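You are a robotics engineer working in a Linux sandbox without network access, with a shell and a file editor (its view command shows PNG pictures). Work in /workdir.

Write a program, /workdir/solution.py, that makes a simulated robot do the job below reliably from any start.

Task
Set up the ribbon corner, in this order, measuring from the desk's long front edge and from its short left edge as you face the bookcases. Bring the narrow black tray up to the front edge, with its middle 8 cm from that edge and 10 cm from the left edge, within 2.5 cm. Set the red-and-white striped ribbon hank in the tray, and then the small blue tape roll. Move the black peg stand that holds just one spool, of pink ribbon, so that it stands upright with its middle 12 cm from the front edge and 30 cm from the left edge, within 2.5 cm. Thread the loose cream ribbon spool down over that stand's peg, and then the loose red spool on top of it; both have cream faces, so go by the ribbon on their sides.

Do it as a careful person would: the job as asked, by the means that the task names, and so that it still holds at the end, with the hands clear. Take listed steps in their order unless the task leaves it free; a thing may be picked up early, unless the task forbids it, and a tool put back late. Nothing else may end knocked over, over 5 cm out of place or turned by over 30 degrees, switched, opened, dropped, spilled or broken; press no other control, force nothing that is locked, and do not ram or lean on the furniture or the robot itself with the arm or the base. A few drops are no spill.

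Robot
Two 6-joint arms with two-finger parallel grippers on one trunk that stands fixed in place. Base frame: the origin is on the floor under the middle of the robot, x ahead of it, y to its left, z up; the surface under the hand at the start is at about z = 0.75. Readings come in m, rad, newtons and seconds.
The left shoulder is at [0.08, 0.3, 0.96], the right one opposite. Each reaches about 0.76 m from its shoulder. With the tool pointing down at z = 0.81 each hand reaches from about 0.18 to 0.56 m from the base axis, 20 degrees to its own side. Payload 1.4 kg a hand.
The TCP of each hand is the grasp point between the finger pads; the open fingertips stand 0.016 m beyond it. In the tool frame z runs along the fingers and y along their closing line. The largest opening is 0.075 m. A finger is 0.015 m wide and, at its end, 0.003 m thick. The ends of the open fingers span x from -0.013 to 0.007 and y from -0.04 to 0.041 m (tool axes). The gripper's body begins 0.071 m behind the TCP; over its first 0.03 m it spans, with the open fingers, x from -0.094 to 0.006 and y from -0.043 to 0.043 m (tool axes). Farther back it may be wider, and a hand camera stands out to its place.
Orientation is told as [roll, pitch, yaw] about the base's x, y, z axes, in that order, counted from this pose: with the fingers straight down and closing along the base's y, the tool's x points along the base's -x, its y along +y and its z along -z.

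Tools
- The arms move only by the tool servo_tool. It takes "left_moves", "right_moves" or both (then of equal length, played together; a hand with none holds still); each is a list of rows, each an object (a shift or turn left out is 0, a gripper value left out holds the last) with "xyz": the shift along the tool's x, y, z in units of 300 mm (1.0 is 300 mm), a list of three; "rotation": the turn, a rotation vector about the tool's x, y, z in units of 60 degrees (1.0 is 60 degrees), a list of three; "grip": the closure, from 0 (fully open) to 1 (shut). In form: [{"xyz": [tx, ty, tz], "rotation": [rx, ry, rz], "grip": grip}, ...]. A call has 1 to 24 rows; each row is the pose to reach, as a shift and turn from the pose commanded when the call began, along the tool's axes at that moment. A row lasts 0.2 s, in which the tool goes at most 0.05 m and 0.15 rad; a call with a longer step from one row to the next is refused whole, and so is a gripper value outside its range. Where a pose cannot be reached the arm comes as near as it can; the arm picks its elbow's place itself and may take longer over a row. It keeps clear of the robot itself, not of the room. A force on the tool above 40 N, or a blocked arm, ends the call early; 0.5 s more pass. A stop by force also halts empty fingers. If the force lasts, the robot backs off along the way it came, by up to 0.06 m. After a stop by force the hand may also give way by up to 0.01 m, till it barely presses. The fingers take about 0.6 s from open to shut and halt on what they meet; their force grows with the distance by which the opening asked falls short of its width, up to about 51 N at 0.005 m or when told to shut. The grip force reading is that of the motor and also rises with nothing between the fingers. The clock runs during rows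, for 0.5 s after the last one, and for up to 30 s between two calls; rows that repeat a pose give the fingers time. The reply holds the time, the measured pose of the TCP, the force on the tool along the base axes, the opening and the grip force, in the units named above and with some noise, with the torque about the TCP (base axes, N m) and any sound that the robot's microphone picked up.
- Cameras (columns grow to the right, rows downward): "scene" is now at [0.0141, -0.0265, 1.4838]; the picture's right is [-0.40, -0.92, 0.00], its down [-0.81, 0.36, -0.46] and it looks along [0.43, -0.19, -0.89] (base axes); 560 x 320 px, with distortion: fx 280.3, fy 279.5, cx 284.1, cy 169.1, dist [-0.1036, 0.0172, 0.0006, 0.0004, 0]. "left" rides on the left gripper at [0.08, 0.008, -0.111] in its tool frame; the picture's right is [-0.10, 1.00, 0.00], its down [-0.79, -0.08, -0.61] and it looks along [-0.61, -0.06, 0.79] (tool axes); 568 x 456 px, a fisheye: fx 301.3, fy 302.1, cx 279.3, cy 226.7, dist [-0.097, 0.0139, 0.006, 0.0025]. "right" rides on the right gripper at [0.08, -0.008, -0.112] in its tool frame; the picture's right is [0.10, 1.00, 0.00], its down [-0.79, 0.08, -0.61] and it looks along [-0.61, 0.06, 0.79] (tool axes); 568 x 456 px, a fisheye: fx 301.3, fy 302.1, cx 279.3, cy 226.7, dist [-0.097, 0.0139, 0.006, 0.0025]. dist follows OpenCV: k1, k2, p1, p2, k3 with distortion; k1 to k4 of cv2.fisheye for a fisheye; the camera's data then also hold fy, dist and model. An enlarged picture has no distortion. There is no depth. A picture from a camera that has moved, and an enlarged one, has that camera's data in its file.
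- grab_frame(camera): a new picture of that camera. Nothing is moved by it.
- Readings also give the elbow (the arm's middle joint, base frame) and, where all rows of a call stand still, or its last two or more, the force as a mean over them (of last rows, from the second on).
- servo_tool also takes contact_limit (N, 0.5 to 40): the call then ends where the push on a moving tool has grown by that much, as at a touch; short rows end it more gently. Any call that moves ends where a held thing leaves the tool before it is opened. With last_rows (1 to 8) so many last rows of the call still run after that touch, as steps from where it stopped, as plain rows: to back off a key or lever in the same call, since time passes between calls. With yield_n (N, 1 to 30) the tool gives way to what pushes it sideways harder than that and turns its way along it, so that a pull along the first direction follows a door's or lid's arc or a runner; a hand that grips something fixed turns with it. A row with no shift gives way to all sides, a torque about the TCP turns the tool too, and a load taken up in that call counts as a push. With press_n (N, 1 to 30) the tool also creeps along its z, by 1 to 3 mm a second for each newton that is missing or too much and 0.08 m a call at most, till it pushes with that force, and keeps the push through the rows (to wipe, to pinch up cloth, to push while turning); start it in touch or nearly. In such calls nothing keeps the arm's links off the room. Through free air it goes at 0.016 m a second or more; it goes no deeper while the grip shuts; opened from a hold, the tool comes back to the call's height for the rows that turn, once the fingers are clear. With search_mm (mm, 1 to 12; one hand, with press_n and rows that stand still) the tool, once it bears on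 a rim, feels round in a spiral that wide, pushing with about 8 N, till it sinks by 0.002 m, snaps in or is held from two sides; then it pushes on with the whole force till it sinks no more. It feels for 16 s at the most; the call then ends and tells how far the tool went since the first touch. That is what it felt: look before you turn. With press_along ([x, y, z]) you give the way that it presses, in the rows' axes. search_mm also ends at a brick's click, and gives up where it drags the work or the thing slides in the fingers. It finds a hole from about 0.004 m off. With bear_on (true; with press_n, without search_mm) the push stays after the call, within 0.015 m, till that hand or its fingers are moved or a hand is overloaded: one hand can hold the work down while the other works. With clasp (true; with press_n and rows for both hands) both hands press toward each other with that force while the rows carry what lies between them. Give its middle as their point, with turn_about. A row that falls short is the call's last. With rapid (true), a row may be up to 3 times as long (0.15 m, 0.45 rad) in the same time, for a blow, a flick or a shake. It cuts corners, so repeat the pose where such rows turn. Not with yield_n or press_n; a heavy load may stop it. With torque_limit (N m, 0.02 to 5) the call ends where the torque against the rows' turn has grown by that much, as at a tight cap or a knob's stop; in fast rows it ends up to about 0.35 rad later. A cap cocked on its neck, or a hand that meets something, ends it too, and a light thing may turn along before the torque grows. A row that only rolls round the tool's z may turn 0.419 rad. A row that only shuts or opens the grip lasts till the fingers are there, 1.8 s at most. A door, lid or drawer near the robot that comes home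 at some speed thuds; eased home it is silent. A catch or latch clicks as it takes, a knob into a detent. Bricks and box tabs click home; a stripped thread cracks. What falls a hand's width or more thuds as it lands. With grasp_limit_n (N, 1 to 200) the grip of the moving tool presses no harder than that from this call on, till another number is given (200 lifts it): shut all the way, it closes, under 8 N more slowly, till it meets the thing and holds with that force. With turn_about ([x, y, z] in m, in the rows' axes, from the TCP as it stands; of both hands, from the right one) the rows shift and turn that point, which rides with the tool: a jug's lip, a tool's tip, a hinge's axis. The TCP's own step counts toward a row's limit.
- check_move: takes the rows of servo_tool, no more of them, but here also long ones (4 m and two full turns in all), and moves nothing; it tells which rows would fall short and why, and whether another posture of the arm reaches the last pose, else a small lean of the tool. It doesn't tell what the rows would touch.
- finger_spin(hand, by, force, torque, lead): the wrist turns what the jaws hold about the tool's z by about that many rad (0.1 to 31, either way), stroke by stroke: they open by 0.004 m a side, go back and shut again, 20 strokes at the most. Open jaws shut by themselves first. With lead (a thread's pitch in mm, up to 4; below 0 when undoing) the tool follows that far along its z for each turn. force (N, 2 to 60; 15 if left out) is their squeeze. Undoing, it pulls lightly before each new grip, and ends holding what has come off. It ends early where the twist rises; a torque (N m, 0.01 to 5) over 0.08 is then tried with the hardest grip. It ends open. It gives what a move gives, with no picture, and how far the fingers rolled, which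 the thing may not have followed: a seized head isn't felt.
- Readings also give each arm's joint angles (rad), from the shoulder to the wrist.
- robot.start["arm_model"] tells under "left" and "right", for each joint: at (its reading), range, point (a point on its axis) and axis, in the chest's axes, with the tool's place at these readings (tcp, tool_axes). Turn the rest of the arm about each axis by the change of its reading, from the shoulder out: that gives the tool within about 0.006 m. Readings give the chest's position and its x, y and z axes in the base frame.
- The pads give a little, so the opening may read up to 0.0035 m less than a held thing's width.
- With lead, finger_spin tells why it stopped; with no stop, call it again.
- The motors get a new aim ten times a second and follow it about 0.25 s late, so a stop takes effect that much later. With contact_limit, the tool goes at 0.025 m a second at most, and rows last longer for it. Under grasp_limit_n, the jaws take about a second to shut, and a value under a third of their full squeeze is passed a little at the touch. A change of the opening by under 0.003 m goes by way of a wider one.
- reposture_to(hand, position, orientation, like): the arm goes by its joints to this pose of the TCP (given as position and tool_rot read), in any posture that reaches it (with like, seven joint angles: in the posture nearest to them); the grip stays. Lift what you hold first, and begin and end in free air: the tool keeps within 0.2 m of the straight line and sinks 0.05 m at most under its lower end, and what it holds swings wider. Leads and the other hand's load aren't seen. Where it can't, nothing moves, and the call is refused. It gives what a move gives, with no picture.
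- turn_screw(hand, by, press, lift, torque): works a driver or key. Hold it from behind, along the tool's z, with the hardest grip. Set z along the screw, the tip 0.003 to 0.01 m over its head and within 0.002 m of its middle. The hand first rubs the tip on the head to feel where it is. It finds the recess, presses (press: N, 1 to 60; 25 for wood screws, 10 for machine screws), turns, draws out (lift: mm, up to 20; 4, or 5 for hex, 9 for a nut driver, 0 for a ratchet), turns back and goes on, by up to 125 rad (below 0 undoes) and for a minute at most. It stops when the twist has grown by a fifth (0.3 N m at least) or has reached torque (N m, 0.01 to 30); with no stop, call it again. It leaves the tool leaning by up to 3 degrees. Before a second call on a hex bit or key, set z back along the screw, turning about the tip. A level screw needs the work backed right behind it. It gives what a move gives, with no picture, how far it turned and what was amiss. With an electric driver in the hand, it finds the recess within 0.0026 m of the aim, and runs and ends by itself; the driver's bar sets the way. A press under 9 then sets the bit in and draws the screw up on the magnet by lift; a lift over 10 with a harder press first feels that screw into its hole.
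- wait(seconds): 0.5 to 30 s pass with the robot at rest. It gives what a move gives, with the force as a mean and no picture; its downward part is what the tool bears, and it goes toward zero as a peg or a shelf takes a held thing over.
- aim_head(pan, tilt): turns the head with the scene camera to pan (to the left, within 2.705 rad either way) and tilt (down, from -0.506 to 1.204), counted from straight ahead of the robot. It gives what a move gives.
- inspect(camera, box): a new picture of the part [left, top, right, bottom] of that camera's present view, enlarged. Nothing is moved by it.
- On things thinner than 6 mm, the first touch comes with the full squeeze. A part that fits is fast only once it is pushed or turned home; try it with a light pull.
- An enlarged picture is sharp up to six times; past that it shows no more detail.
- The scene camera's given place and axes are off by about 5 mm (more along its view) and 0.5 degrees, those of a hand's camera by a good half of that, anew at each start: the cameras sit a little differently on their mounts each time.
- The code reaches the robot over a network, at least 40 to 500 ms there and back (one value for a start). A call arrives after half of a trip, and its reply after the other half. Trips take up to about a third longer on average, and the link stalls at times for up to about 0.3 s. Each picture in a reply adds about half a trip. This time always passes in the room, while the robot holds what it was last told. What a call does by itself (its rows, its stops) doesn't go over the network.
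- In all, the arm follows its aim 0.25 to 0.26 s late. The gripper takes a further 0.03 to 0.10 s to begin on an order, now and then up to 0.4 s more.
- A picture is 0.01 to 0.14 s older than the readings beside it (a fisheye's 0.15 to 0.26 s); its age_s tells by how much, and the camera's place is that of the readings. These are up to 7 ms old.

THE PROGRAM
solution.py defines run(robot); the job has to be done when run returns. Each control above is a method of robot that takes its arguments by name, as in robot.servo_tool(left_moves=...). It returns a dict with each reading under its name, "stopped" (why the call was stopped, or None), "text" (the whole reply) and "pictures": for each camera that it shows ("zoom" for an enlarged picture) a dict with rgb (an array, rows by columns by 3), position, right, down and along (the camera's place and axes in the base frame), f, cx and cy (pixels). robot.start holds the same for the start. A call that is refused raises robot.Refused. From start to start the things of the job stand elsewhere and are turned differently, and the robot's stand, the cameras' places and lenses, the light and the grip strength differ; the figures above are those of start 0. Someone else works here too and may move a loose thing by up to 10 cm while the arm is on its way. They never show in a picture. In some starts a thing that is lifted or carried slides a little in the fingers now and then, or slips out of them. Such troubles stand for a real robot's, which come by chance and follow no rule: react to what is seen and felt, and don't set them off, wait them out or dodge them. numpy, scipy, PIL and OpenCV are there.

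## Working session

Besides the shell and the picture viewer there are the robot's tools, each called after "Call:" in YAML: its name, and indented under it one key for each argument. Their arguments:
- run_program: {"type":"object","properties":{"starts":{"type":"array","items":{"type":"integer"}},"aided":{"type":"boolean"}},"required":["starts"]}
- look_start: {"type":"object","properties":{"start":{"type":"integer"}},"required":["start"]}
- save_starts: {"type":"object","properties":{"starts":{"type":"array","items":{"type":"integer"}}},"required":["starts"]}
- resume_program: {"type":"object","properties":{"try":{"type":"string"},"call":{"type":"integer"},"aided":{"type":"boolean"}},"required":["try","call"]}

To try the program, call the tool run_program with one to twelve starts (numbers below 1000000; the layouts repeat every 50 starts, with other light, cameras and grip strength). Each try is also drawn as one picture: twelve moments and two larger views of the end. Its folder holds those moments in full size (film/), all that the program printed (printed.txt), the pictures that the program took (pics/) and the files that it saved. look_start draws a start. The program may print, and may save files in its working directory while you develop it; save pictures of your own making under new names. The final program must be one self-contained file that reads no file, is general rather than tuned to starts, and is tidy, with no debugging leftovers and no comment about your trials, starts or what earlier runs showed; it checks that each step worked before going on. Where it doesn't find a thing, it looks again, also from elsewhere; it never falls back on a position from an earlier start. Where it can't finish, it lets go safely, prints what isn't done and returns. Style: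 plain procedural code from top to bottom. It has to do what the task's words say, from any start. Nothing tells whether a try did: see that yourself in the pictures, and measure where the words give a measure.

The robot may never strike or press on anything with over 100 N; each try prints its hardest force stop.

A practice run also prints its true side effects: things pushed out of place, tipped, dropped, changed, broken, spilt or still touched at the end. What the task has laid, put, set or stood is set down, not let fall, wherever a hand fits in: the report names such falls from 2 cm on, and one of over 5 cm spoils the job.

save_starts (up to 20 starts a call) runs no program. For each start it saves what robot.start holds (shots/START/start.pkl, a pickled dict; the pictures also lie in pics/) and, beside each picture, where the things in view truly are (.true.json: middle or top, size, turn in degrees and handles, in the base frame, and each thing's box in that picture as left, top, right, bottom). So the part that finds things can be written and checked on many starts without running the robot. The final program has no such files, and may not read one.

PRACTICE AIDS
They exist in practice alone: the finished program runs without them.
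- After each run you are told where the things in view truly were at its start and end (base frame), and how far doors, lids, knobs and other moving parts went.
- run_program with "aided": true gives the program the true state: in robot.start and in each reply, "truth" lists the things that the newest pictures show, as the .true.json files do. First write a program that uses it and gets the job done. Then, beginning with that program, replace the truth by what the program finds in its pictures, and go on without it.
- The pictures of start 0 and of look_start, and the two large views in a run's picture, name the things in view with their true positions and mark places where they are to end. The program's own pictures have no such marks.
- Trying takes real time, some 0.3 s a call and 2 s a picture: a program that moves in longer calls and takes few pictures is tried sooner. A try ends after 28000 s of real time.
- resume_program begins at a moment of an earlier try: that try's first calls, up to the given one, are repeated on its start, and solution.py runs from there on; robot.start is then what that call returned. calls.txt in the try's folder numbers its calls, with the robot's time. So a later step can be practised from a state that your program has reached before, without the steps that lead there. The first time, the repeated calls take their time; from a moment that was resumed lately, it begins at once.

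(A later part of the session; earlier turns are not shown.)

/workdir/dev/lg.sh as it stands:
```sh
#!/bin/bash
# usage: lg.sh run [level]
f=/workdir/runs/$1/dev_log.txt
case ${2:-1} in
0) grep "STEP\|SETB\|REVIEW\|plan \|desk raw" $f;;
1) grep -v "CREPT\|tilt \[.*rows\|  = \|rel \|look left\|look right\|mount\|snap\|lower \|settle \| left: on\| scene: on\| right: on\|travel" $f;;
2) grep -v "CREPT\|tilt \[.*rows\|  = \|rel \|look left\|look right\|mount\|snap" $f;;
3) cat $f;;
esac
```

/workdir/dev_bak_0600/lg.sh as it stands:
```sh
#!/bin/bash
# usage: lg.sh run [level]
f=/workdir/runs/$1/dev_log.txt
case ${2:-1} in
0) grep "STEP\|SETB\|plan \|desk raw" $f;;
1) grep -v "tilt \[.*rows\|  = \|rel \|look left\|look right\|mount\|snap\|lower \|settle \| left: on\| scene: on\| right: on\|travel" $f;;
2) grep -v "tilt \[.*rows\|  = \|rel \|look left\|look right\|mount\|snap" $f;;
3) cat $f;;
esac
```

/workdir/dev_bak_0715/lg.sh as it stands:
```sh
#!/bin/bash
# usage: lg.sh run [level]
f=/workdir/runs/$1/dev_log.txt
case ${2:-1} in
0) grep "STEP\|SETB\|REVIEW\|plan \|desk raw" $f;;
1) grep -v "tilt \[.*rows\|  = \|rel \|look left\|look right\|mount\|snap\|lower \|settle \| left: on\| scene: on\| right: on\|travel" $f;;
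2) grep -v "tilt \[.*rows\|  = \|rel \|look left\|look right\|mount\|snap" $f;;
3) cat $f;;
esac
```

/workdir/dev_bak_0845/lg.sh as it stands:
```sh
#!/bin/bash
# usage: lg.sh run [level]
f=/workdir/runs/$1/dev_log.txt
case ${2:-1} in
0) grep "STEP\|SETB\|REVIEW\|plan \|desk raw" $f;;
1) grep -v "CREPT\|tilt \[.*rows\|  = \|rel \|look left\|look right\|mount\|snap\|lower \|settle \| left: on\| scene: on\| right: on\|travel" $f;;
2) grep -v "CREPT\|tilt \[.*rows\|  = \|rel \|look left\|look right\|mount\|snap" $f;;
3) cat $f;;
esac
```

Call:
run_program:
  starts: [55,56,59,60,64,65,66,67,68,69,70,72]

```text
start 55: the program ran to its end; ended at 457 s after 332 calls; force stops 0; side effects: none; picture: runs/038_start55/film.png
truly, at the start (base frame, m): ribbon tray middle [0.656, 0.109, 0.758], turned 0.0 degrees; white packing desk middle [0.755, -0.9, 0.375], turned -90.0 degrees; striped ribbon hank middle [0.476, 0.149, 0.757], turned -109.0 degrees; ribbon tray top [0.656, 0.109, 0.754], turned 0.0 degrees; washi tape roll middle [0.486, 0.001, 0.758], turned -29.0 degrees; tall ribbon stand middle [0.535, -0.078, 0.82], turned -1.0 degrees; ribbon spool middle [0.486, -0.211, 0.762], turned -174.0 degrees; ribbon spool middle [0.384, -0.187, 0.762], turned 146.0 degrees; sheet of tissue paper middle [0.405, -0.39, 0.75], its own corners [[0.305, -0.265, 0.75], [0.305, -0.515, 0.75], [0.505, -0.515, 0.75], [0.505, -0.265, 0.75]], 100% lying open; ribbon spool middle [0.535, -0.078, 0.77], turned -1.0 degrees; flat yellow parcel middle [0.703, -0.428, 0.757], turned -32.0 degrees; flat pink parcel middle [0.708, -0.434, 0.764], turned -31.0 degrees; bubble wrap sheet middle [0.699, -0.445, 0.752], turned -90.0 degrees; small filled mailer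 middle [0.748, -0.427, 0.833], turned -90.0 degrees; crumpled filled mailer middle [0.826, -0.238, 0.85], turned -90.0 degrees
truly, at the end (base frame, m): ribbon tray middle [0.358, 0.145, 0.758], turned -3.0 degrees; white packing desk middle [0.755, -0.9, 0.375], turned -90.0 degrees; striped ribbon hank middle [0.358, 0.144, 0.761], turned 177.0 degrees; ribbon tray top [0.358, 0.145, 0.754], turned -3.0 degrees; washi tape roll middle [0.36, 0.189, 0.762], turned -31.0 degrees; tall ribbon stand middle [0.399, -0.049, 0.82], turned -7.0 degrees; ribbon spool middle [0.399, -0.05, 0.793], turned -175.0 degrees; ribbon spool middle [0.398, -0.05, 0.816], turned 151.0 degrees; sheet of tissue paper middle [0.405, -0.39, 0.75], its own corners [[0.305, -0.265, 0.75], [0.305, -0.515, 0.75], [0.505, -0.515, 0.75], [0.505, -0.265, 0.75]], 100% lying open; flat yellow parcel middle [0.703, -0.428, 0.757], turned -32.0 degrees; flat pink parcel middle [0.708, -0.434, 0.764], turned -31.0 degrees; ribbon spool middle [0.399, -0.05, 0.77], turned -7.0 degrees; bubble wrap sheet middle [0.699, -0.445, 0.752], turned -90.0 degrees; order card middle [0.58, -0.715, 0.75], turned -90.0 degrees; small filled mailer middle [0.748, -0.427, 0.833], turned -90.0 degrees
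The ribbon corner is set up.

start 56: the program ran to its end; ended at 390 s after 318 calls; force stops 0; side effects: none; picture: runs/038_start56/film.png
truly, at the start (base frame, m): ribbon tray middle [0.681, 0.082, 0.758], turned 0.0 degrees; white packing desk middle [0.755, -0.95, 0.375], turned -90.0 degrees; striped ribbon hank middle [0.553, 0.162, 0.757], turned -148.0 degrees; ribbon tray top [0.681, 0.082, 0.754], turned 0.0 degrees; washi tape roll middle [0.501, 0.012, 0.758], turned 100.0 degrees; tall ribbon stand middle [0.52, -0.096, 0.82], turned -139.0 degrees; ribbon spool middle [0.498, -0.215, 0.762], turned -9.0 degrees; ribbon spool middle [0.388, -0.209, 0.762], turned 171.0 degrees; sheet of tissue paper middle [0.405, -0.44, 0.75], its own corners [[0.305, -0.315, 0.75], [0.305, -0.565, 0.75], [0.505, -0.565, 0.75], [0.505, -0.315, 0.75]], 100% lying open; ribbon spool middle [0.52, -0.096, 0.77], turned -139.0 degrees; flat yellow parcel middle [0.703, -0.478, 0.757], turned -32.0 degrees; flat pink parcel middle [0.708, -0.484, 0.764], turned -31.0 degrees; bubble wrap sheet middle [0.699, -0.495, 0.752], turned -90.0 degrees; small filled mailer middle [0.748, -0.477, 0.833], turned -90.0 degrees; crumpled filled mailer middle [0.826, -0.288, 0.85], turned -90.0 degrees
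truly, at the end (base frame, m): ribbon tray middle [0.363, 0.104, 0.758], turned 1.0 degrees; white packing desk middle [0.755, -0.95, 0.375], turned -90.0 degrees; striped ribbon hank middle [0.362, 0.105, 0.761], turned -178.0 degrees; ribbon tray top [0.363, 0.104, 0.754], turned 1.0 degrees; washi tape roll middle [0.364, 0.058, 0.762], turned 113.0 degrees; tall ribbon stand middle [0.401, -0.1, 0.82], turned -139.0 degrees; ribbon spool middle [0.402, -0.1, 0.793], turned -9.0 degrees; ribbon spool middle [0.401, -0.101, 0.816], turned 171.0 degrees; sheet of tissue paper middle [0.405, -0.44, 0.75], its own corners [[0.305, -0.315, 0.75], [0.305, -0.565, 0.75], [0.505, -0.565, 0.75], [0.505, -0.315, 0.75]], 100% lying open; ribbon spool middle [0.401, -0.101, 0.77], turned -139.0 degrees; flat yellow parcel middle [0.703, -0.478, 0.757], turned -32.0 degrees; flat pink parcel middle [0.708, -0.484, 0.764], turned -31.0 degrees; bubble wrap sheet middle [0.699, -0.495, 0.752], turned -90.0 degrees; small filled mailer middle [0.748, -0.477, 0.833], turned -90.0 degrees; order card middle [0.58, -0.765, 0.75], turned -90.0 degrees
The ribbon corner is set up.

start 59: the program ran to its end; ended at 379 s after 304 calls; force stops 0; side effects: none; picture: runs/038_start59/film.png
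truly, at the start (base frame, m): ribbon tray middle [0.542, 0.234, 0.758], turned 0.0 degrees; white packing desk middle [0.755, -0.85, 0.375], turned -90.0 degrees; striped ribbon hank middle [0.469, 0.252, 0.757], turned 34.0 degrees; ribbon tray top [0.542, 0.234, 0.754], turned 0.0 degrees; washi tape roll middle [0.429, 0.047, 0.758], turned 14.0 degrees; tall ribbon stand middle [0.557, -0.023, 0.82], turned -46.0 degrees; ribbon spool middle [0.536, -0.137, 0.762], turned 7.0 degrees; ribbon spool middle [0.427, -0.132, 0.762], turned -55.0 degrees; sheet of tissue paper middle [0.405, -0.34, 0.75], its own corners [[0.305, -0.215, 0.75], [0.305, -0.465, 0.75], [0.505, -0.465, 0.75], [0.505, -0.215, 0.75]], 100% lying open; flat yellow parcel middle [0.703, -0.378, 0.757], turned -32.0 degrees; ribbon spool middle [0.557, -0.023, 0.77], turned -46.0 degrees; flat pink parcel middle [0.708, -0.384, 0.764], turned -31.0 degrees; bubble wrap sheet middle [0.699, -0.395, 0.752], turned -90.0 degrees; small filled mailer middle [0.748, -0.377, 0.833], turned -90.0 degrees; order card middle [0.58, -0.665, 0.75], turned -90.0 degrees; crumpled filled mailer middle [0.826, -0.188, 0.85], turned -90.0 degrees
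truly, at the end (base frame, m): ribbon tray middle [0.359, 0.199, 0.758], turned 0.0 degrees; white packing desk middle [0.755, -0.85, 0.375], turned -90.0 degrees; striped ribbon hank middle [0.359, 0.2, 0.761], turned 0.0 degrees; ribbon tray top [0.359, 0.199, 0.754], turned 0.0 degrees; washi tape roll middle [0.36, 0.153, 0.762], turned 14.0 degrees; tall ribbon stand middle [0.398, 0.0, 0.82], turned -45.0 degrees; ribbon spool middle [0.398, 0.0, 0.793], turned 22.0 degrees; ribbon spool middle [0.398, 0.0, 0.816], turned -57.0 degrees; sheet of tissue paper middle [0.405, -0.34, 0.75], its own corners [[0.305, -0.215, 0.75], [0.305, -0.465, 0.75], [0.505, -0.465, 0.75], [0.505, -0.215, 0.75]], 100% lying open; order card middle [0.58, -0.665, 0.75], turned -90.0 degrees; flat yellow parcel middle [0.703, -0.378, 0.757], turned -32.0 degrees; flat pink parcel middle [0.708, -0.384, 0.764], turned -31.0 degrees; bubble wrap sheet middle [0.699, -0.395, 0.752], turned -90.0 degrees; small filled mailer middle [0.748, -0.377, 0.833], turned -90.0 degrees
The ribbon corner is set up.

start 60: the program ran to its end; ended at 432 s after 329 calls; force stops 0; side effects: none; picture: runs/038_start60/film.png
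truly, at the start (base frame, m): ribbon tray middle [0.663, 0.075, 0.758], turned 0.0 degrees; white packing desk middle [0.755, -0.85, 0.375], turned -90.0 degrees; striped ribbon hank middle [0.505, 0.259, 0.757], turned 17.0 degrees; ribbon tray top [0.663, 0.075, 0.754], turned 0.0 degrees; washi tape roll middle [0.595, 0.166, 0.758], turned -75.0 degrees; tall ribbon stand middle [0.552, -0.001, 0.82], turned -71.0 degrees; ribbon spool middle [0.52, -0.137, 0.762], turned -99.0 degrees; ribbon spool middle [0.365, -0.099, 0.762], turned 166.0 degrees; sheet of tissue paper middle [0.405, -0.34, 0.75], its own corners [[0.305, -0.215, 0.75], [0.305, -0.465, 0.75], [0.505, -0.465, 0.75], [0.505, -0.215, 0.75]], 100% lying open; flat yellow parcel middle [0.703, -0.378, 0.757], turned -32.0 degrees; flat pink parcel middle [0.708, -0.384, 0.764], turned -31.0 degrees; bubble wrap sheet middle [0.699, -0.395, 0.752], turned -90.0 degrees; ribbon spool middle [0.552, -0.001, 0.77], turned -71.0 degrees; small filled mailer middle [0.748, -0.377, 0.833], turned -90.0 degrees; order card middle [0.58, -0.665, 0.75], turned -90.0 degrees; crumpled filled mailer middle [0.826, -0.188, 0.85], turned -90.0 degrees
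truly, at the end (base frame, m): ribbon tray middle [0.357, 0.201, 0.758], turned 0.0 degrees; white packing desk middle [0.755, -0.85, 0.375], turned -90.0 degrees; striped ribbon hank middle [0.358, 0.201, 0.761], turned 1.0 degrees; ribbon tray top [0.357, 0.201, 0.754], turned 0.0 degrees; washi tape roll middle [0.356, 0.246, 0.762], turned -90.0 degrees; tall ribbon stand middle [0.398, -0.002, 0.82], turned -73.0 degrees; ribbon spool middle [0.399, -0.004, 0.793], turned -84.0 degrees; ribbon spool middle [0.399, -0.003, 0.816], turned 172.0 degrees; sheet of tissue paper middle [0.405, -0.34, 0.75], its own corners [[0.305, -0.215, 0.75], [0.305, -0.465, 0.75], [0.505, -0.465, 0.75], [0.505, -0.215, 0.75]], 100% lying open; order card middle [0.58, -0.665, 0.75], turned -90.0 degrees; flat yellow parcel middle [0.703, -0.378, 0.757], turned -32.0 degrees; flat pink parcel middle [0.708, -0.384, 0.764], turned -31.0 degrees; bubble wrap sheet middle [0.699, -0.395, 0.752], turned -90.0 degrees; small filled mailer middle [0.748, -0.377, 0.833], turned -90.0 degrees
Trying again: the red spool is not where it was
The ribbon corner is set up.

start 64: the program ran to its end; ended at 514 s after 364 calls; force stops 0; side effects: none; picture: runs/038_start64/film.png
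truly, at the start (base frame, m): ribbon tray middle [0.568, 0.056, 0.758], turned 0.0 degrees; white packing desk middle [0.805, -0.9, 0.375], turned -90.0 degrees; striped ribbon hank middle [0.621, 0.212, 0.757], turned 122.0 degrees; ribbon tray top [0.568, 0.056, 0.754], turned 0.0 degrees; washi tape roll middle [0.437, -0.023, 0.758], turned -103.0 degrees; tall ribbon stand middle [0.571, -0.078, 0.82], turned -171.0 degrees; ribbon spool middle [0.532, -0.213, 0.762], turned 126.0 degrees; ribbon spool middle [0.425, -0.183, 0.762], turned -111.0 degrees; sheet of tissue paper middle [0.455, -0.39, 0.75], its own corners [[0.355, -0.265, 0.75], [0.355, -0.515, 0.75], [0.555, -0.515, 0.75], [0.555, -0.265, 0.75]], 100% lying open; ribbon spool middle [0.571, -0.078, 0.77], turned -171.0 degrees; flat yellow parcel middle [0.753, -0.428, 0.757], turned -32.0 degrees; flat pink parcel middle [0.758, -0.434, 0.764], turned -31.0 degrees; bubble wrap sheet middle [0.749, -0.445, 0.752], turned -90.0 degrees; small filled mailer middle [0.798, -0.427, 0.833], turned -90.0 degrees
truly, at the end (base frame, m): ribbon tray middle [0.396, 0.148, 0.758], turned 1.0 degrees; white packing desk middle [0.805, -0.9, 0.375], turned -90.0 degrees; striped ribbon hank middle [0.395, 0.149, 0.761], turned 2.0 degrees; ribbon tray top [0.396, 0.148, 0.754], turned 1.0 degrees; washi tape roll middle [0.396, 0.103, 0.762], turned -101.0 degrees; tall ribbon stand middle [0.439, -0.046, 0.82], turned -170.0 degrees; ribbon spool middle [0.438, -0.047, 0.793], turned 142.0 degrees; ribbon spool middle [0.439, -0.046, 0.816], turned -111.0 degrees; sheet of tissue paper middle [0.455, -0.39, 0.75], its own corners [[0.355, -0.265, 0.75], [0.355, -0.515, 0.75], [0.555, -0.515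, 0.75], [0.555, -0.265, 0.75]], 100% lying open; ribbon spool middle [0.439, -0.046, 0.77], turned -170.0 degrees; order card middle [0.63, -0.715, 0.75], turned -90.0 degrees
Trying again: the tray is not where it was
The ribbon corner is set up.

start 65: the program ran to its end; ended at 372 s after 349 calls; force stops 1, the hardest at 40 N; side effects: none; picture: runs/038_start65/film.png
truly, at the start (base frame, m): ribbon tray middle [0.678, 0.144, 0.758], turned 0.0 degrees; white packing desk middle [0.755, -0.9, 0.375], turned -90.0 degrees; striped ribbon hank middle [0.536, 0.229, 0.757], turned -129.0 degrees; ribbon tray top [0.678, 0.144, 0.754], turned 0.0 degrees; washi tape roll middle [0.444, 0.021, 0.758], turned -151.0 degrees; tall ribbon stand middle [0.536, -0.055, 0.82], turned -120.0 degrees; ribbon spool middle [0.515, -0.165, 0.762], turned -161.0 degrees; ribbon spool middle [0.341, -0.148, 0.762], turned 82.0 degrees; sheet of tissue paper middle [0.405, -0.39, 0.75], its own corners [[0.305, -0.265, 0.75], [0.305, -0.515, 0.75], [0.505, -0.515, 0.75], [0.505, -0.265, 0.75]], 100% lying open; ribbon spool middle [0.536, -0.055, 0.77], turned -120.0 degrees; flat yellow parcel middle [0.703, -0.428, 0.757], turned -32.0 degrees; flat pink parcel middle [0.708, -0.434, 0.764], turned -31.0 degrees; bubble wrap sheet middle [0.699, -0.445, 0.752], turned -90.0 degrees; small filled mailer middle [0.748, -0.427, 0.833], turned -90.0 degrees; crumpled filled mailer middle [0.826, -0.238, 0.85], turned -90.0 degrees
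truly, at the end (base frame, m): ribbon tray middle [0.363, 0.145, 0.758], turned -1.0 degrees; white packing desk middle [0.755, -0.9, 0.375], turned -90.0 degrees; striped ribbon hank middle [0.363, 0.145, 0.761], turned 179.0 degrees; ribbon tray top [0.363, 0.145, 0.754], turned -1.0 degrees; washi tape roll middle [0.365, 0.19, 0.762], turned -152.0 degrees; tall ribbon stand middle [0.398, -0.05, 0.82], turned -120.0 degrees; ribbon spool middle [0.398, -0.049, 0.793], turned -158.0 degrees; ribbon spool middle [0.399, -0.05, 0.816], turned 82.0 degrees; sheet of tissue paper middle [0.405, -0.39, 0.75], its own corners [[0.305, -0.265, 0.75], [0.305, -0.515, 0.75], [0.505, -0.515, 0.75], [0.505, -0.265, 0.75]], 100% lying open; flat yellow parcel middle [0.703, -0.428, 0.757], turned -32.0 degrees; flat pink parcel middle [0.708, -0.434, 0.764], turned -31.0 degrees; ribbon spool middle [0.398, -0.05, 0.77], turned -120.0 degrees; bubble wrap sheet middle [0.699, -0.445, 0.752], turned -90.0 degrees; order card middle [0.58, -0.715, 0.75], turned -90.0 degrees; small filled mailer middle [0.748, -0.427, 0.833], turned -90.0 degrees
Trying again: the left hand was stopped: stopped in row 1 (left hand): the force on the tool passed its limit at 40 N (the readings are from after the stop); the commanded pose is now the measured one
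Trying again: the cream spool is not where it was
The ribbon corner is set up.

start 66: the program ran to its end; ended at 380 s after 309 calls; force stops 0; side effects: none; picture: runs/038_start66/film.png
truly, at the start (base frame, m): ribbon tray middle [0.562, 0.053, 0.758], turned 0.0 degrees; white packing desk middle [0.705, -0.9, 0.375], turned -90.0 degrees; striped ribbon hank middle [0.429, 0.195, 0.757], turned -174.0 degrees; ribbon tray top [0.562, 0.053, 0.754], turned 0.0 degrees; washi tape roll middle [0.42, 0.109, 0.758], turned -27.0 degrees; tall ribbon stand middle [0.529, -0.078, 0.82], turned 100.0 degrees; ribbon spool middle [0.475, -0.196, 0.762], turned 169.0 degrees; ribbon spool middle [0.335, -0.169, 0.762], turned -92.0 degrees; sheet of tissue paper middle [0.355, -0.39, 0.75], its own corners [[0.255, -0.265, 0.75], [0.255, -0.515, 0.75], [0.455, -0.515, 0.75], [0.455, -0.265, 0.75]], 100% lying open; ribbon spool middle [0.529, -0.078, 0.77], turned 100.0 degrees; flat yellow parcel middle [0.653, -0.428, 0.757], turned -32.0 degrees; flat pink parcel middle [0.658, -0.434, 0.764], turned -31.0 degrees; bubble wrap sheet middle [0.649, -0.445, 0.752], turned -90.0 degrees; small filled mailer middle [0.698, -0.427, 0.833], turned -90.0 degrees; crumpled filled mailer middle [0.776, -0.238, 0.85], turned -90.0 degrees
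truly, at the end (base frame, m): ribbon tray middle [0.309, 0.147, 0.758], turned -1.0 degrees; white packing desk middle [0.705, -0.9, 0.375], turned -90.0 degrees; striped ribbon hank middle [0.311, 0.146, 0.761], turned 179.0 degrees; ribbon tray top [0.309, 0.147, 0.754], turned -1.0 degrees; washi tape roll middle [0.311, 0.191, 0.762], turned -28.0 degrees; tall ribbon stand middle [0.348, -0.048, 0.82], turned 101.0 degrees; ribbon spool middle [0.348, -0.049, 0.793], turned 169.0 degrees; ribbon spool middle [0.348, -0.048, 0.816], turned -91.0 degrees; sheet of tissue paper middle [0.355, -0.39, 0.75], its own corners [[0.255, -0.265, 0.75], [0.255, -0.515, 0.75], [0.455, -0.515, 0.75], [0.455, -0.265, 0.75]], 100% lying open; flat yellow parcel middle [0.653, -0.428, 0.757], turned -32.0 degrees; flat pink parcel middle [0.658, -0.434, 0.764], turned -31.0 degrees; bubble wrap sheet middle [0.649, -0.445, 0.752], turned -90.0 degrees; small filled mailer middle [0.698, -0.427, 0.833], turned -90.0 degrees; order card middle [0.53, -0.715, 0.75], turned -90.0 degrees; ribbon spool middle [0.348, -0.048, 0.77], turned 101.0 degrees
The ribbon corner is set up.

start 67: the program ran to its end; ended at 338 s after 310 calls; force stops 0; side effects: none; picture: runs/038_start67/film.png
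truly, at the start (base frame, m): ribbon tray middle [0.602, 0.123, 0.758], turned 0.0 degrees; white packing desk middle [0.805, -0.95, 0.375], turned -90.0 degrees; striped ribbon hank middle [0.532, 0.127, 0.757], turned -172.0 degrees; ribbon tray top [0.602, 0.123, 0.754], turned 0.0 degrees; washi tape roll middle [0.53, 0.051, 0.758], turned -162.0 degrees; tall ribbon stand middle [0.555, -0.13, 0.82], turned 13.0 degrees; ribbon spool middle [0.526, -0.239, 0.762], turned 59.0 degrees; ribbon spool middle [0.406, -0.237, 0.762], turned -10.0 degrees; sheet of tissue paper middle [0.455, -0.44, 0.75], its own corners [[0.355, -0.315, 0.75], [0.355, -0.565, 0.75], [0.555, -0.565, 0.75], [0.555, -0.315, 0.75]], 100% lying open; ribbon spool middle [0.555, -0.13, 0.77], turned 13.0 degrees; flat yellow parcel middle [0.753, -0.478, 0.757], turned -32.0 degrees; flat pink parcel middle [0.758, -0.484, 0.764], turned -31.0 degrees; bubble wrap sheet middle [0.749, -0.495, 0.752], turned -90.0 degrees; small filled mailer middle [0.798, -0.477, 0.833], turned -90.0 degrees
truly, at the end (base frame, m): ribbon tray middle [0.411, 0.1, 0.758], turned 0.0 degrees; white packing desk middle [0.805, -0.95, 0.375], turned -90.0 degrees; striped ribbon hank middle [0.411, 0.1, 0.761], turned -180.0 degrees; ribbon tray top [0.411, 0.1, 0.754], turned 0.0 degrees; washi tape roll middle [0.412, 0.145, 0.762], turned -160.0 degrees; tall ribbon stand middle [0.446, -0.107, 0.82], turned 12.0 degrees; ribbon spool middle [0.447, -0.108, 0.793], turned 60.0 degrees; ribbon spool middle [0.446, -0.108, 0.816], turned -11.0 degrees; sheet of tissue paper middle [0.455, -0.44, 0.75], its own corners [[0.355, -0.315, 0.75], [0.355, -0.565, 0.75], [0.555, -0.565, 0.75], [0.555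, -0.315, 0.75]], 100% lying open; ribbon spool middle [0.446, -0.107, 0.77], turned 12.0 degrees
The ribbon corner is set up.

start 68: the program ran to its end; ended at 410 s after 309 calls; force stops 0; side effects: none; picture: runs/038_start68/film.png
truly, at the start (base frame, m): ribbon tray middle [0.589, 0.157, 0.758], turned 0.0 degrees; white packing desk middle [0.755, -0.9, 0.375], turned -90.0 degrees; striped ribbon hank middle [0.485, 0.199, 0.757], turned -32.0 degrees; ribbon tray top [0.589, 0.157, 0.754], turned 0.0 degrees; washi tape roll middle [0.503, 0.027, 0.758], turned -133.0 degrees; tall ribbon stand middle [0.515, -0.06, 0.82], turned -45.0 degrees; ribbon spool middle [0.499, -0.18, 0.762], turned 83.0 degrees; ribbon spool middle [0.381, -0.152, 0.762], turned -175.0 degrees; sheet of tissue paper middle [0.405, -0.39, 0.75], its own corners [[0.305, -0.265, 0.75], [0.305, -0.515, 0.75], [0.505, -0.515, 0.75], [0.505, -0.265, 0.75]], 100% lying open; ribbon spool middle [0.515, -0.06, 0.77], turned -45.0 degrees; flat yellow parcel middle [0.703, -0.428, 0.757], turned -32.0 degrees; flat pink parcel middle [0.708, -0.434, 0.764], turned -31.0 degrees; bubble wrap sheet middle [0.699, -0.445, 0.752], turned -90.0 degrees; small filled mailer middle [0.748, -0.427, 0.833], turned -90.0 degrees; crumpled filled mailer middle [0.826, -0.238, 0.85], turned -90.0 degrees
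truly, at the end (base frame, m): ribbon tray middle [0.362, 0.148, 0.758], turned -1.0 degrees; white packing desk middle [0.755, -0.9, 0.375], turned -90.0 degrees; striped ribbon hank middle [0.361, 0.148, 0.761], turned -1.0 degrees; ribbon tray top [0.362, 0.148, 0.754], turned -1.0 degrees; washi tape roll middle [0.364, 0.193, 0.762], turned -133.0 degrees; tall ribbon stand middle [0.398, -0.051, 0.82], turned -47.0 degrees; ribbon spool middle [0.397, -0.051, 0.793], turned 117.0 degrees; ribbon spool middle [0.398, -0.051, 0.816], turned -176.0 degrees; sheet of tissue paper middle [0.405, -0.39, 0.75], its own corners [[0.305, -0.265, 0.75], [0.305, -0.515, 0.75], [0.505, -0.515, 0.75], [0.505, -0.265, 0.75]], 100% lying open; flat yellow parcel middle [0.703, -0.428, 0.757], turned -32.0 degrees; flat pink parcel middle [0.708, -0.434, 0.764], turned -31.0 degrees; ribbon spool middle [0.398, -0.051, 0.77], turned -47.0 degrees; bubble wrap sheet middle [0.699, -0.445, 0.752], turned -90.0 degrees; order card middle [0.58, -0.715, 0.75], turned -90.0 degrees; small filled mailer middle [0.748, -0.427, 0.833], turned -90.0 degrees
Trying again: the cream spool is not where it was
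The ribbon corner is set up.

start 69: the program ran to its end; ended at 395 s after 351 calls; force stops 0; side effects: none; picture: runs/038_start69/film.png
truly, at the start (base frame, m): ribbon tray middle [0.393, 0.048, 0.758], turned 0.0 degrees; white packing desk middle [0.705, -0.9, 0.375], turned -90.0 degrees; striped ribbon hank middle [0.43, 0.167, 0.757], turned 14.0 degrees; ribbon tray top [0.393, 0.048, 0.754], turned 0.0 degrees; washi tape roll middle [0.315, 0.01, 0.758], turned -90.0 degrees; tall ribbon stand middle [0.489, -0.03, 0.82], turned 49.0 degrees; ribbon spool middle [0.435, -0.173, 0.762], turned 14.0 degrees; ribbon spool middle [0.315, -0.149, 0.762], turned 180.0 degrees; sheet of tissue paper middle [0.355, -0.39, 0.75], its own corners [[0.255, -0.265, 0.75], [0.255, -0.515, 0.75], [0.455, -0.515, 0.75], [0.455, -0.265, 0.75]], 100% lying open; ribbon spool middle [0.489, -0.03, 0.77], turned 49.0 degrees; flat yellow parcel middle [0.653, -0.428, 0.757], turned -32.0 degrees; flat pink parcel middle [0.658, -0.434, 0.764], turned -31.0 degrees; bubble wrap sheet middle [0.649, -0.445, 0.752], turned -90.0 degrees; small filled mailer middle [0.698, -0.427, 0.833], turned -90.0 degrees; crumpled filled mailer middle [0.776, -0.238, 0.85], turned -90.0 degrees
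truly, at the end (base frame, m): ribbon tray middle [0.301, 0.15, 0.758], turned 0.0 degrees; white packing desk middle [0.705, -0.9, 0.375], turned -90.0 degrees; striped ribbon hank middle [0.302, 0.153, 0.761], turned 0.0 degrees; ribbon tray top [0.301, 0.15, 0.754], turned 0.0 degrees; washi tape roll middle [0.301, 0.106, 0.762], turned -90.0 degrees; tall ribbon stand middle [0.346, -0.049, 0.82], turned 50.0 degrees; ribbon spool middle [0.347, -0.049, 0.793], turned 14.0 degrees; ribbon spool middle [0.346, -0.05, 0.816], turned 180.0 degrees; sheet of tissue paper middle [0.355, -0.39, 0.75], its own corners [[0.255, -0.265, 0.75], [0.255, -0.515, 0.75], [0.455, -0.515, 0.75], [0.455, -0.265, 0.75]], 100% lying open; flat yellow parcel middle [0.653, -0.428, 0.757], turned -32.0 degrees; flat pink parcel middle [0.658, -0.434, 0.764], turned -31.0 degrees; bubble wrap sheet middle [0.649, -0.445, 0.752], turned -90.0 degrees; small filled mailer middle [0.698, -0.427, 0.833], turned -90.0 degrees; order card middle [0.53, -0.715, 0.75], turned -90.0 degrees; ribbon spool middle [0.347, -0.049, 0.77], turned 50.0 degrees
Trying again: the hank is not where it was
The ribbon corner is set up.

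start 70: the program ran to its end; ended at 391 s after 301 calls; force stops 0; side effects: none; picture: runs/038_start70/film.png
truly, at the start (base frame, m): ribbon tray middle [0.67, 0.021, 0.758], turned 0.0 degrees; white packing desk middle [0.755, -0.9, 0.375], turned -90.0 degrees; striped ribbon hank middle [0.489, 0.215, 0.757], turned 144.0 degrees; ribbon tray top [0.67, 0.021, 0.754], turned 0.0 degrees; washi tape roll middle [0.417, -0.019, 0.758], turned -100.0 degrees; tall ribbon stand middle [0.525, -0.063, 0.82], turned -106.0 degrees; ribbon spool middle [0.459, -0.216, 0.762], turned -54.0 degrees; ribbon spool middle [0.349, -0.182, 0.762], turned 142.0 degrees; sheet of tissue paper middle [0.405, -0.39, 0.75], its own corners [[0.305, -0.265, 0.75], [0.305, -0.515, 0.75], [0.505, -0.515, 0.75], [0.505, -0.265, 0.75]], 100% lying open; ribbon spool middle [0.525, -0.063, 0.77], turned -106.0 degrees; flat yellow parcel middle [0.703, -0.428, 0.757], turned -32.0 degrees; flat pink parcel middle [0.708, -0.434, 0.764], turned -31.0 degrees; bubble wrap sheet middle [0.699, -0.445, 0.752], turned -90.0 degrees; small filled mailer middle [0.748, -0.427, 0.833], turned -90.0 degrees; crumpled filled mailer middle [0.826, -0.238, 0.85], turned -90.0 degrees
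truly, at the end (base frame, m): ribbon tray middle [0.355, 0.14, 0.758], turned 2.0 degrees; white packing desk middle [0.755, -0.9, 0.375], turned -90.0 degrees; striped ribbon hank middle [0.357, 0.14, 0.761], turned 1.0 degrees; ribbon tray top [0.355, 0.14, 0.754], turned 2.0 degrees; washi tape roll middle [0.355, 0.185, 0.762], turned -98.0 degrees; tall ribbon stand middle [0.397, -0.054, 0.82], turned -105.0 degrees; ribbon spool middle [0.398, -0.055, 0.793], turned -55.0 degrees; ribbon spool middle [0.398, -0.054, 0.816], turned 141.0 degrees; sheet of tissue paper middle [0.405, -0.39, 0.75], its own corners [[0.305, -0.265, 0.75], [0.305, -0.515, 0.75], [0.505, -0.515, 0.75], [0.505, -0.265, 0.75]], 100% lying open; flat yellow parcel middle [0.703, -0.428, 0.757], turned -32.0 degrees; flat pink parcel middle [0.708, -0.434, 0.764], turned -31.0 degrees; bubble wrap sheet middle [0.699, -0.445, 0.752], turned -90.0 degrees; ribbon spool middle [0.397, -0.054, 0.77], turned -105.0 degrees; small filled mailer middle [0.748, -0.427, 0.833], turned -90.0 degrees; order card middle [0.58, -0.715, 0.75], turned -90.0 degrees
The ribbon corner is set up.

start 72: the program ran to its end; ended at 330 s after 299 calls; force stops 0; side effects: none; picture: runs/038_start72/film.png
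truly, at the start (base frame, m): ribbon tray middle [0.549, 0.093, 0.758], turned 0.0 degrees; white packing desk middle [0.755, -0.95, 0.375], turned -90.0 degrees; striped ribbon hank middle [0.466, 0.157, 0.757], turned -18.0 degrees; ribbon tray top [0.549, 0.093, 0.754], turned 0.0 degrees; washi tape roll middle [0.36, -0.048, 0.758], turned -144.0 degrees; tall ribbon stand middle [0.569, -0.101, 0.82], turned -70.0 degrees; ribbon spool middle [0.533, -0.25, 0.762], turned 73.0 degrees; ribbon spool middle [0.344, -0.208, 0.762], turned -25.0 degrees; sheet of tissue paper middle [0.405, -0.44, 0.75], its own corners [[0.305, -0.315, 0.75], [0.305, -0.565, 0.75], [0.505, -0.565, 0.75], [0.505, -0.315, 0.75]], 100% lying open; ribbon spool middle [0.569, -0.101, 0.77], turned -70.0 degrees; flat yellow parcel middle [0.703, -0.478, 0.757], turned -32.0 degrees; flat pink parcel middle [0.708, -0.484, 0.764], turned -31.0 degrees; bubble wrap sheet middle [0.699, -0.495, 0.752], turned -90.0 degrees; small filled mailer middle [0.748, -0.477, 0.833], turned -90.0 degrees; crumpled filled mailer middle [0.826, -0.288, 0.85], turned -90.0 degrees
truly, at the end (base frame, m): ribbon tray middle [0.355, 0.1, 0.758], turned 0.0 degrees; white packing desk middle [0.755, -0.95, 0.375], turned -90.0 degrees; striped ribbon hank middle [0.356, 0.1, 0.761], turned 0.0 degrees; ribbon tray top [0.355, 0.1, 0.754], turned 0.0 degrees; washi tape roll middle [0.355, 0.055, 0.762], turned -143.0 degrees; tall ribbon stand middle [0.399, -0.099, 0.82], turned -70.0 degrees; ribbon spool middle [0.399, -0.099, 0.793], turned 90.0 degrees; ribbon spool middle [0.399, -0.099, 0.816], turned -25.0 degrees; sheet of tissue paper middle [0.405, -0.44, 0.75], its own corners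 [[0.305, -0.315, 0.75], [0.305, -0.565, 0.75], [0.505, -0.565, 0.75], [0.505, -0.315, 0.75]], 100% lying open; ribbon spool middle [0.399, -0.099, 0.77], turned -70.0 degrees; flat yellow parcel middle [0.703, -0.478, 0.757], turned -32.0 degrees; flat pink parcel middle [0.708, -0.484, 0.764], turned -31.0 degrees; bubble wrap sheet middle [0.699, -0.495, 0.752], turned -90.0 degrees; small filled mailer middle [0.748, -0.477, 0.833], turned -90.0 degrees
The ribbon corner is set up.
```

```bash
cd /workdir && ls runs | tail -15 && dev/lg.sh 038_start65 2 | head -120
```

```text
037_start63
037_start71
037_start81
038_start55
038_start56
038_start59
038_start60
038_start64
038_start65
038_start66
038_start67
038_start68
038_start69
038_start70
038_start72
   8.0 desk raw [0.2778 0.2487] 0.013 closer (array([0.2778, 0.2484]), np.float64(0.009))
   8.0   redness 0.566521167755127
   8.0   redness -0.019040092825889587
   8.0 REVIEW agreed=True went wrong=False []
   8.0 STEP tray
   8.0  plan tray: cost 1.29 left pick [0.663 0.213 0.774 0.005 0.663 0.   ] place [0.344 0.215 0.774 0.009 0.663 0.   ] width 0.0025
   8.0  travel left to [0.663 0.213 0.823 0.005 0.663 0.   ] z=0.920 stops=2 cost=0.40
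  28.3   settle left n=6 miss=[ 0.2 -0.2  1.2] twist=0.3
  28.3   over rim: miss [-1.1  1.8 -0.8]
  28.3   lower left off=[-0.4 -1.8  8.7] F=[1.3, -0.6, -1.1]
  29.4   lower left off=[ 1.2 -0.9  6.3] F=[-4.6, 1.4, 1.7]
  30.4   lower left off=[ 0.5 -0.3  3.6] F=[-1.8, 0.3, 2.0]
  31.3   lower left off=[-0.9 -0.8  0.7] F=[-1.2, -0.5, 0.8]
  31.3   lower left off=[-0.9 -0.8  4.2] F=[-1.2, -0.5, 0.8]
  32.3   lower left off=[-0.  -0.2  2.5] F=[-1.0, 0.7, 2.8]
  33.2   lower left off=[-1.9  0.1 -3.8] F=[-8.8, 2.4, 1.6]
  34.2   settle left n=1 miss=[-0.9  1.3  0.6] twist=0.2
  34.2   at grip: seen=True miss [ 0.9  0.1 -1.8]
  36.6   shut: 0.0019 force 33.3
  38.0    in hand tray: [-0.5  0.  -0.1] rot [-0.   0.5 -0. ] at [ -0.4 -65.5  19.6]
  38.0  travel left to [0.346 0.215 0.793 0.009 0.67  0.   ] z=0.808 stops=2 cost=0.38
  44.0    in hand tray: [ 0.2  0.  -0. ] rot [-0.   0.1 -0. ] at [ -0.2 -65.4  19.6]
  45.5   settle left n=1 miss=[-0.5  0.1 -2.1] twist=0.2
  46.5   settle left n=1 miss=[1.4 0.6 0.5] twist=0.2
  50.4  travel left to [ 0.33  0.43  0.92 -0.   -0.    0.  ] z=0.920 stops=2 cost=0.22
  54.9 REVIEW agreed=True went wrong=False [('tray', 3)]
  54.9 STEP hank
  54.9  plan hank: cost 0.16 left pick [ 0.531  0.227  0.773 -0.672  0.262  0.   ] place [ 0.358  0.146  0.777 -1.575  0.262  0.   ] width 0.047
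  54.9  travel left to [ 0.531  0.227  0.822 -0.672  0.262  0.   ] z=0.920 stops=2 cost=0.28
  64.3   settle left n=2 miss=[-1.   0.1 -0.4] twist=0.2
  64.3   over rim: miss [-0.4 -0.2  0.1]
  64.3   lower left off=[-0.3  0.4 10. ] F=[-0.5, -0.8, -0.7]
  65.4   lower left off=[1.5 0.5 7.3] F=[1.3, 1.5, 0.7]
  66.4   lower left off=[-0.3  0.7  5.4] F=[-6.7, 0.4, 0.4]
  67.3   lower left off=[-0.3 -0.6  0.9] F=[-5.6, 0.8, 1.7]
  67.3   lower left off=[-0.3 -0.6  4.4] F=[-5.6, 0.8, 1.7]
  68.3   lower left off=[0.4 0.6 1.7] F=[-0.3, -0.3, 1.0]
  69.2   lower left off=[-0.1  0.2  0.9] F=[0.0, 0.3, 1.1]
  69.2   settle left n=0 miss=[ 0.1 -0.2 -1.9] twist=0.1
  69.2   at grip: seen=True miss [ 0.  -1.5  2. ]
  71.2   shut: 0.0428 force 28.5
  72.5  travel left to [ 0.358  0.147  0.807 -1.575  0.259  0.   ] z=0.807 stops=2 cost=0.21
  77.4   settle left n=1 miss=[ 1.5  0.4 -0.8] twist=0.3
  77.4   over compartment: [ 1.9 -0.4 26.5]
  77.4   lower left off=[ 1.7 -0.3 11. ] F=[0.4, 0.6, 2.0]
  78.6   lower left off=[-0.4  1.   5.7] F=[-2.0, 1.6, 0.1]
  79.5   lower left off=[0.1 0.9 3.5] F=[0.2, 0.6, 1.3]
  80.5   lower left off=[ 0.3 -0.   0.9] F=[0.7, 0.9, 1.4]
  80.5   over compartment: [ 0.3  0.2 16.1]
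  80.5   lower left off=[0.3 0.2 8.8] F=[0.7, 0.9, 1.4]
  81.6   lower left off=[0.9 0.1 6.8] F=[-0.4, 1.0, 0.6]
  82.7   lower left off=[ 0.9 -0.5  3.1] F=[2.5, -0.5, 0.8]
  83.6   lower left off=[-0.7  0.2 -0.9] F=[-3.9, 3.3, 2.7]
  83.6   over compartment: [-0.6 -0.1  6.5]
  84.7 SETBACK the left hand was stopped: stopped in row 1 (left hand): the force on the tool passed its limit at 40 N (the readings are from after the stop); the commanded pose is now the measured one
  88.1  travel left to [ 0.33  0.43  0.92 -0.   -0.    0.  ] z=0.920 stops=2 cost=0.28
  94.5 REVIEW agreed=True went wrong=True [('tray', 7)]
  94.5 STEP roll
  94.5  plan roll: cost 0.46 left pick [ 0.444  0.023  0.77  -1.571  0.489  0.   ] place [ 0.364  0.192  0.774 -1.586  0.489  0.   ] width 0.036
  94.5  travel left to [ 0.444  0.023  0.824 -1.571  0.489  0.   ] z=0.922 stops=2 cost=0.41
 108.2   settle left n=4 miss=[-0.6 -0.7  0.1] twist=0.2
 108.2   over rim: miss [-1.2 -0.2  0.3]
 108.2   lower left off=[0.2 1.2 9.7] F=[-3.5, 2.3, -1.2]
 109.3   lower left off=[-0.3 -0.2  5.7] F=[-5.5, 2.5, 1.6]
 110.3   lower left off=[0.2 0.9 2.9] F=[-1.9, 0.7, 1.5]
 111.2   lower left off=[-0.7  0.3 -1.8] F=[-3.7, 2.1, 1.2]
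 111.2   lower left off=[-0.7  0.3  5.5] F=[-3.7, 2.1, 1.2]
 112.2   lower left off=[-2.1  0.9  1. ] F=[-3.2, 1.7, 2.3]
 114.1   settle left n=2 miss=[ 0.7 -1.4  1.2] twist=0.2
 114.1   at grip: seen=True miss [-1.8  0.9 -1.3]
 115.6   shut: 0.0349 force 31.0
 117.0    in hand roll: [-0.2  0.  -0.2] rot [0.  0.8 0. ] at [ 2.4  0.3 10.1]
 117.0  travel left to [ 0.364  0.193  0.803 -1.586  0.501  0.   ] z=0.818 stops=2 cost=0.25
 123.9   settle left n=2 miss=[0.  1.8 0.3] twist=0.2
 123.9    in hand roll: [ 0.2  0.  -0.4] rot [ 0. -0. -0.] at [2.5 0.3 9.7]
 123.9   over compartment: [-1.  -3.8 27.3]
 123.9   lower left off=[-1.2 -3.6 11.8] F=[-3.4, -0.3, 0.7]
 125.1   lower left off=[ 0.8 -1.   9.9] F=[-3.4, -0.1, 0.3]
 126.1   lower left off=[-0.3  0.4  6.4] F=[-3.1, -0.2, 1.3]
 127.0   lower left off=[0.7 0.2 3.6] F=[0.1, -0.4, 2.0]
 128.0   lower left off=[ 1.4 -0.4  0.9] F=[-0.5, 0.1, 1.5]
 128.0   over compartment: [ 1.3 -1.2 16.8]
 130.1   settle left n=2 miss=[-1.3  0.5 -1.7] twist=0.4
 130.1    in hand roll: [-0.   0.   0.1] rot [0. 0. 0.] at [2.5 0.4 9.8]
 130.1   over compartment: [ 1.3  0.4 25.9]
 130.1   lower left off=[ 1.2  0.4 10.4] F=[2.1, 0.5, -1.4]
 131.3   lower left off=[ 0.8 -1.7  7.3] F=[-1.7, 1.4, 1.2]
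 132.3   lower left off=[-0.4  0.6  2.8] F=[1.7, -1.3, 1.3]
 133.2   lower left off=[-0.2 -0.7  1.4] F=[-0.9, 0.4, 1.4]
 134.2   lower left off=[-2.1  0.6 -2.1] F=[-3.1, -0.2, 1.5]
 134.2   over compartment: [-2.3 -0.1 13.3]
 136.4   settle left n=2 miss=[ 0.7 -0.6  1.1] twist=0.2
 136.4    in hand roll: [ 0.  0. -0.] rot [0. 0. 0.] at [2.5 0.4 9.8]
 136.4   over compartment: [-0.9  0.4 23.5]
 136.4   lower left off=[-0.9  0.4  8. ] F=[1.1, -0.9, 0.3]
 137.7   lower left off=[-0.8  0.4  5.3] F=[-3.0, 0.7, 1.1]
 138.6   lower left off=[ 1.9 -0.4  4.4] F=[0.4, -0.3, 1.8]
 139.6   lower left off=[-1.   0.4 -0.2] F=[-1.7, -0.5, 1.0]
 139.6   over compartment: [-0.8  1.1 15.3]
 139.6   lower left off=[-0.7  1.1 14.3] F=[-1.7, -0.5, 1.0]
 140.7   lower left off=[ 0.4  0.5 12. ] F=[0.6, -0.5, 2.1]
 141.6   lower left off=[0.6 0.2 9.1] F=[-1.0, 0.7, 2.8]
 142.6   lower left off=[-2.1  0.6  4.3] F=[0.2, 0.7, 0.6]
 143.5   lower left off=[ 1.6 -0.1  2.9] F=[-0.7, 0.2, 1.5]
 144.5   lower left off=[-0.1  0.1  0. ] F=[-0.1, 0.8, 0.8]
 144.5   over compartment: [0.3 0.5 1. ]
 148.6  travel left to [ 0.33  0.43  0.92 -0.   -0.    0.  ] z=0.920 stops=2 cost=0.24
 155.4 REVIEW agreed=True went wrong=False []
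 155.4 STEP stand
 155.4  plan stand: cost 0.24 right pick [ 0.535 -0.053  0.872  0.262  0.489  0.   ] place [ 0.399 -0.051  0.872  0.271  0.489 -0.   ] width 0.008
 155.4  travel right to [ 0.535 -0.053  0.947  0.262  0.489  0.   ] z=0.947 stops=2 cost=0.43
 170.1   settle right n=4 miss=[ 0.8  0.2 -0.9] twist=0.2
 170.1   over rim: miss [-0.3 -0.1  2.1]
 170.1   lower right off=[-1.2 -0.2 11.7] F=[-6.3, -2.8, -0.5]
 171.2   lower right off=[-0.5  0.1  8.1] F=[-5.3, -2.9, -1.2]
 172.1   lower right off=[-0.5  1.1  4.6] F=[-2.6, -1.6, 0.6]
 173.1   lower right off=[1.3 0.6 3.3] F=[5.9, 3.7, 0.2]
 174.0   lower right off=[-0.7  1.2 -0. ] F=[1.5, 0.1, 0.0]
 174.0   lower right off=[-0.7  1.2 29. ] F=[1.5, 0.1, 0.0]
 175.0   lower right off=[ 1.  -0.5 26.9] F=[4.2, 2.7, 0.8]
```

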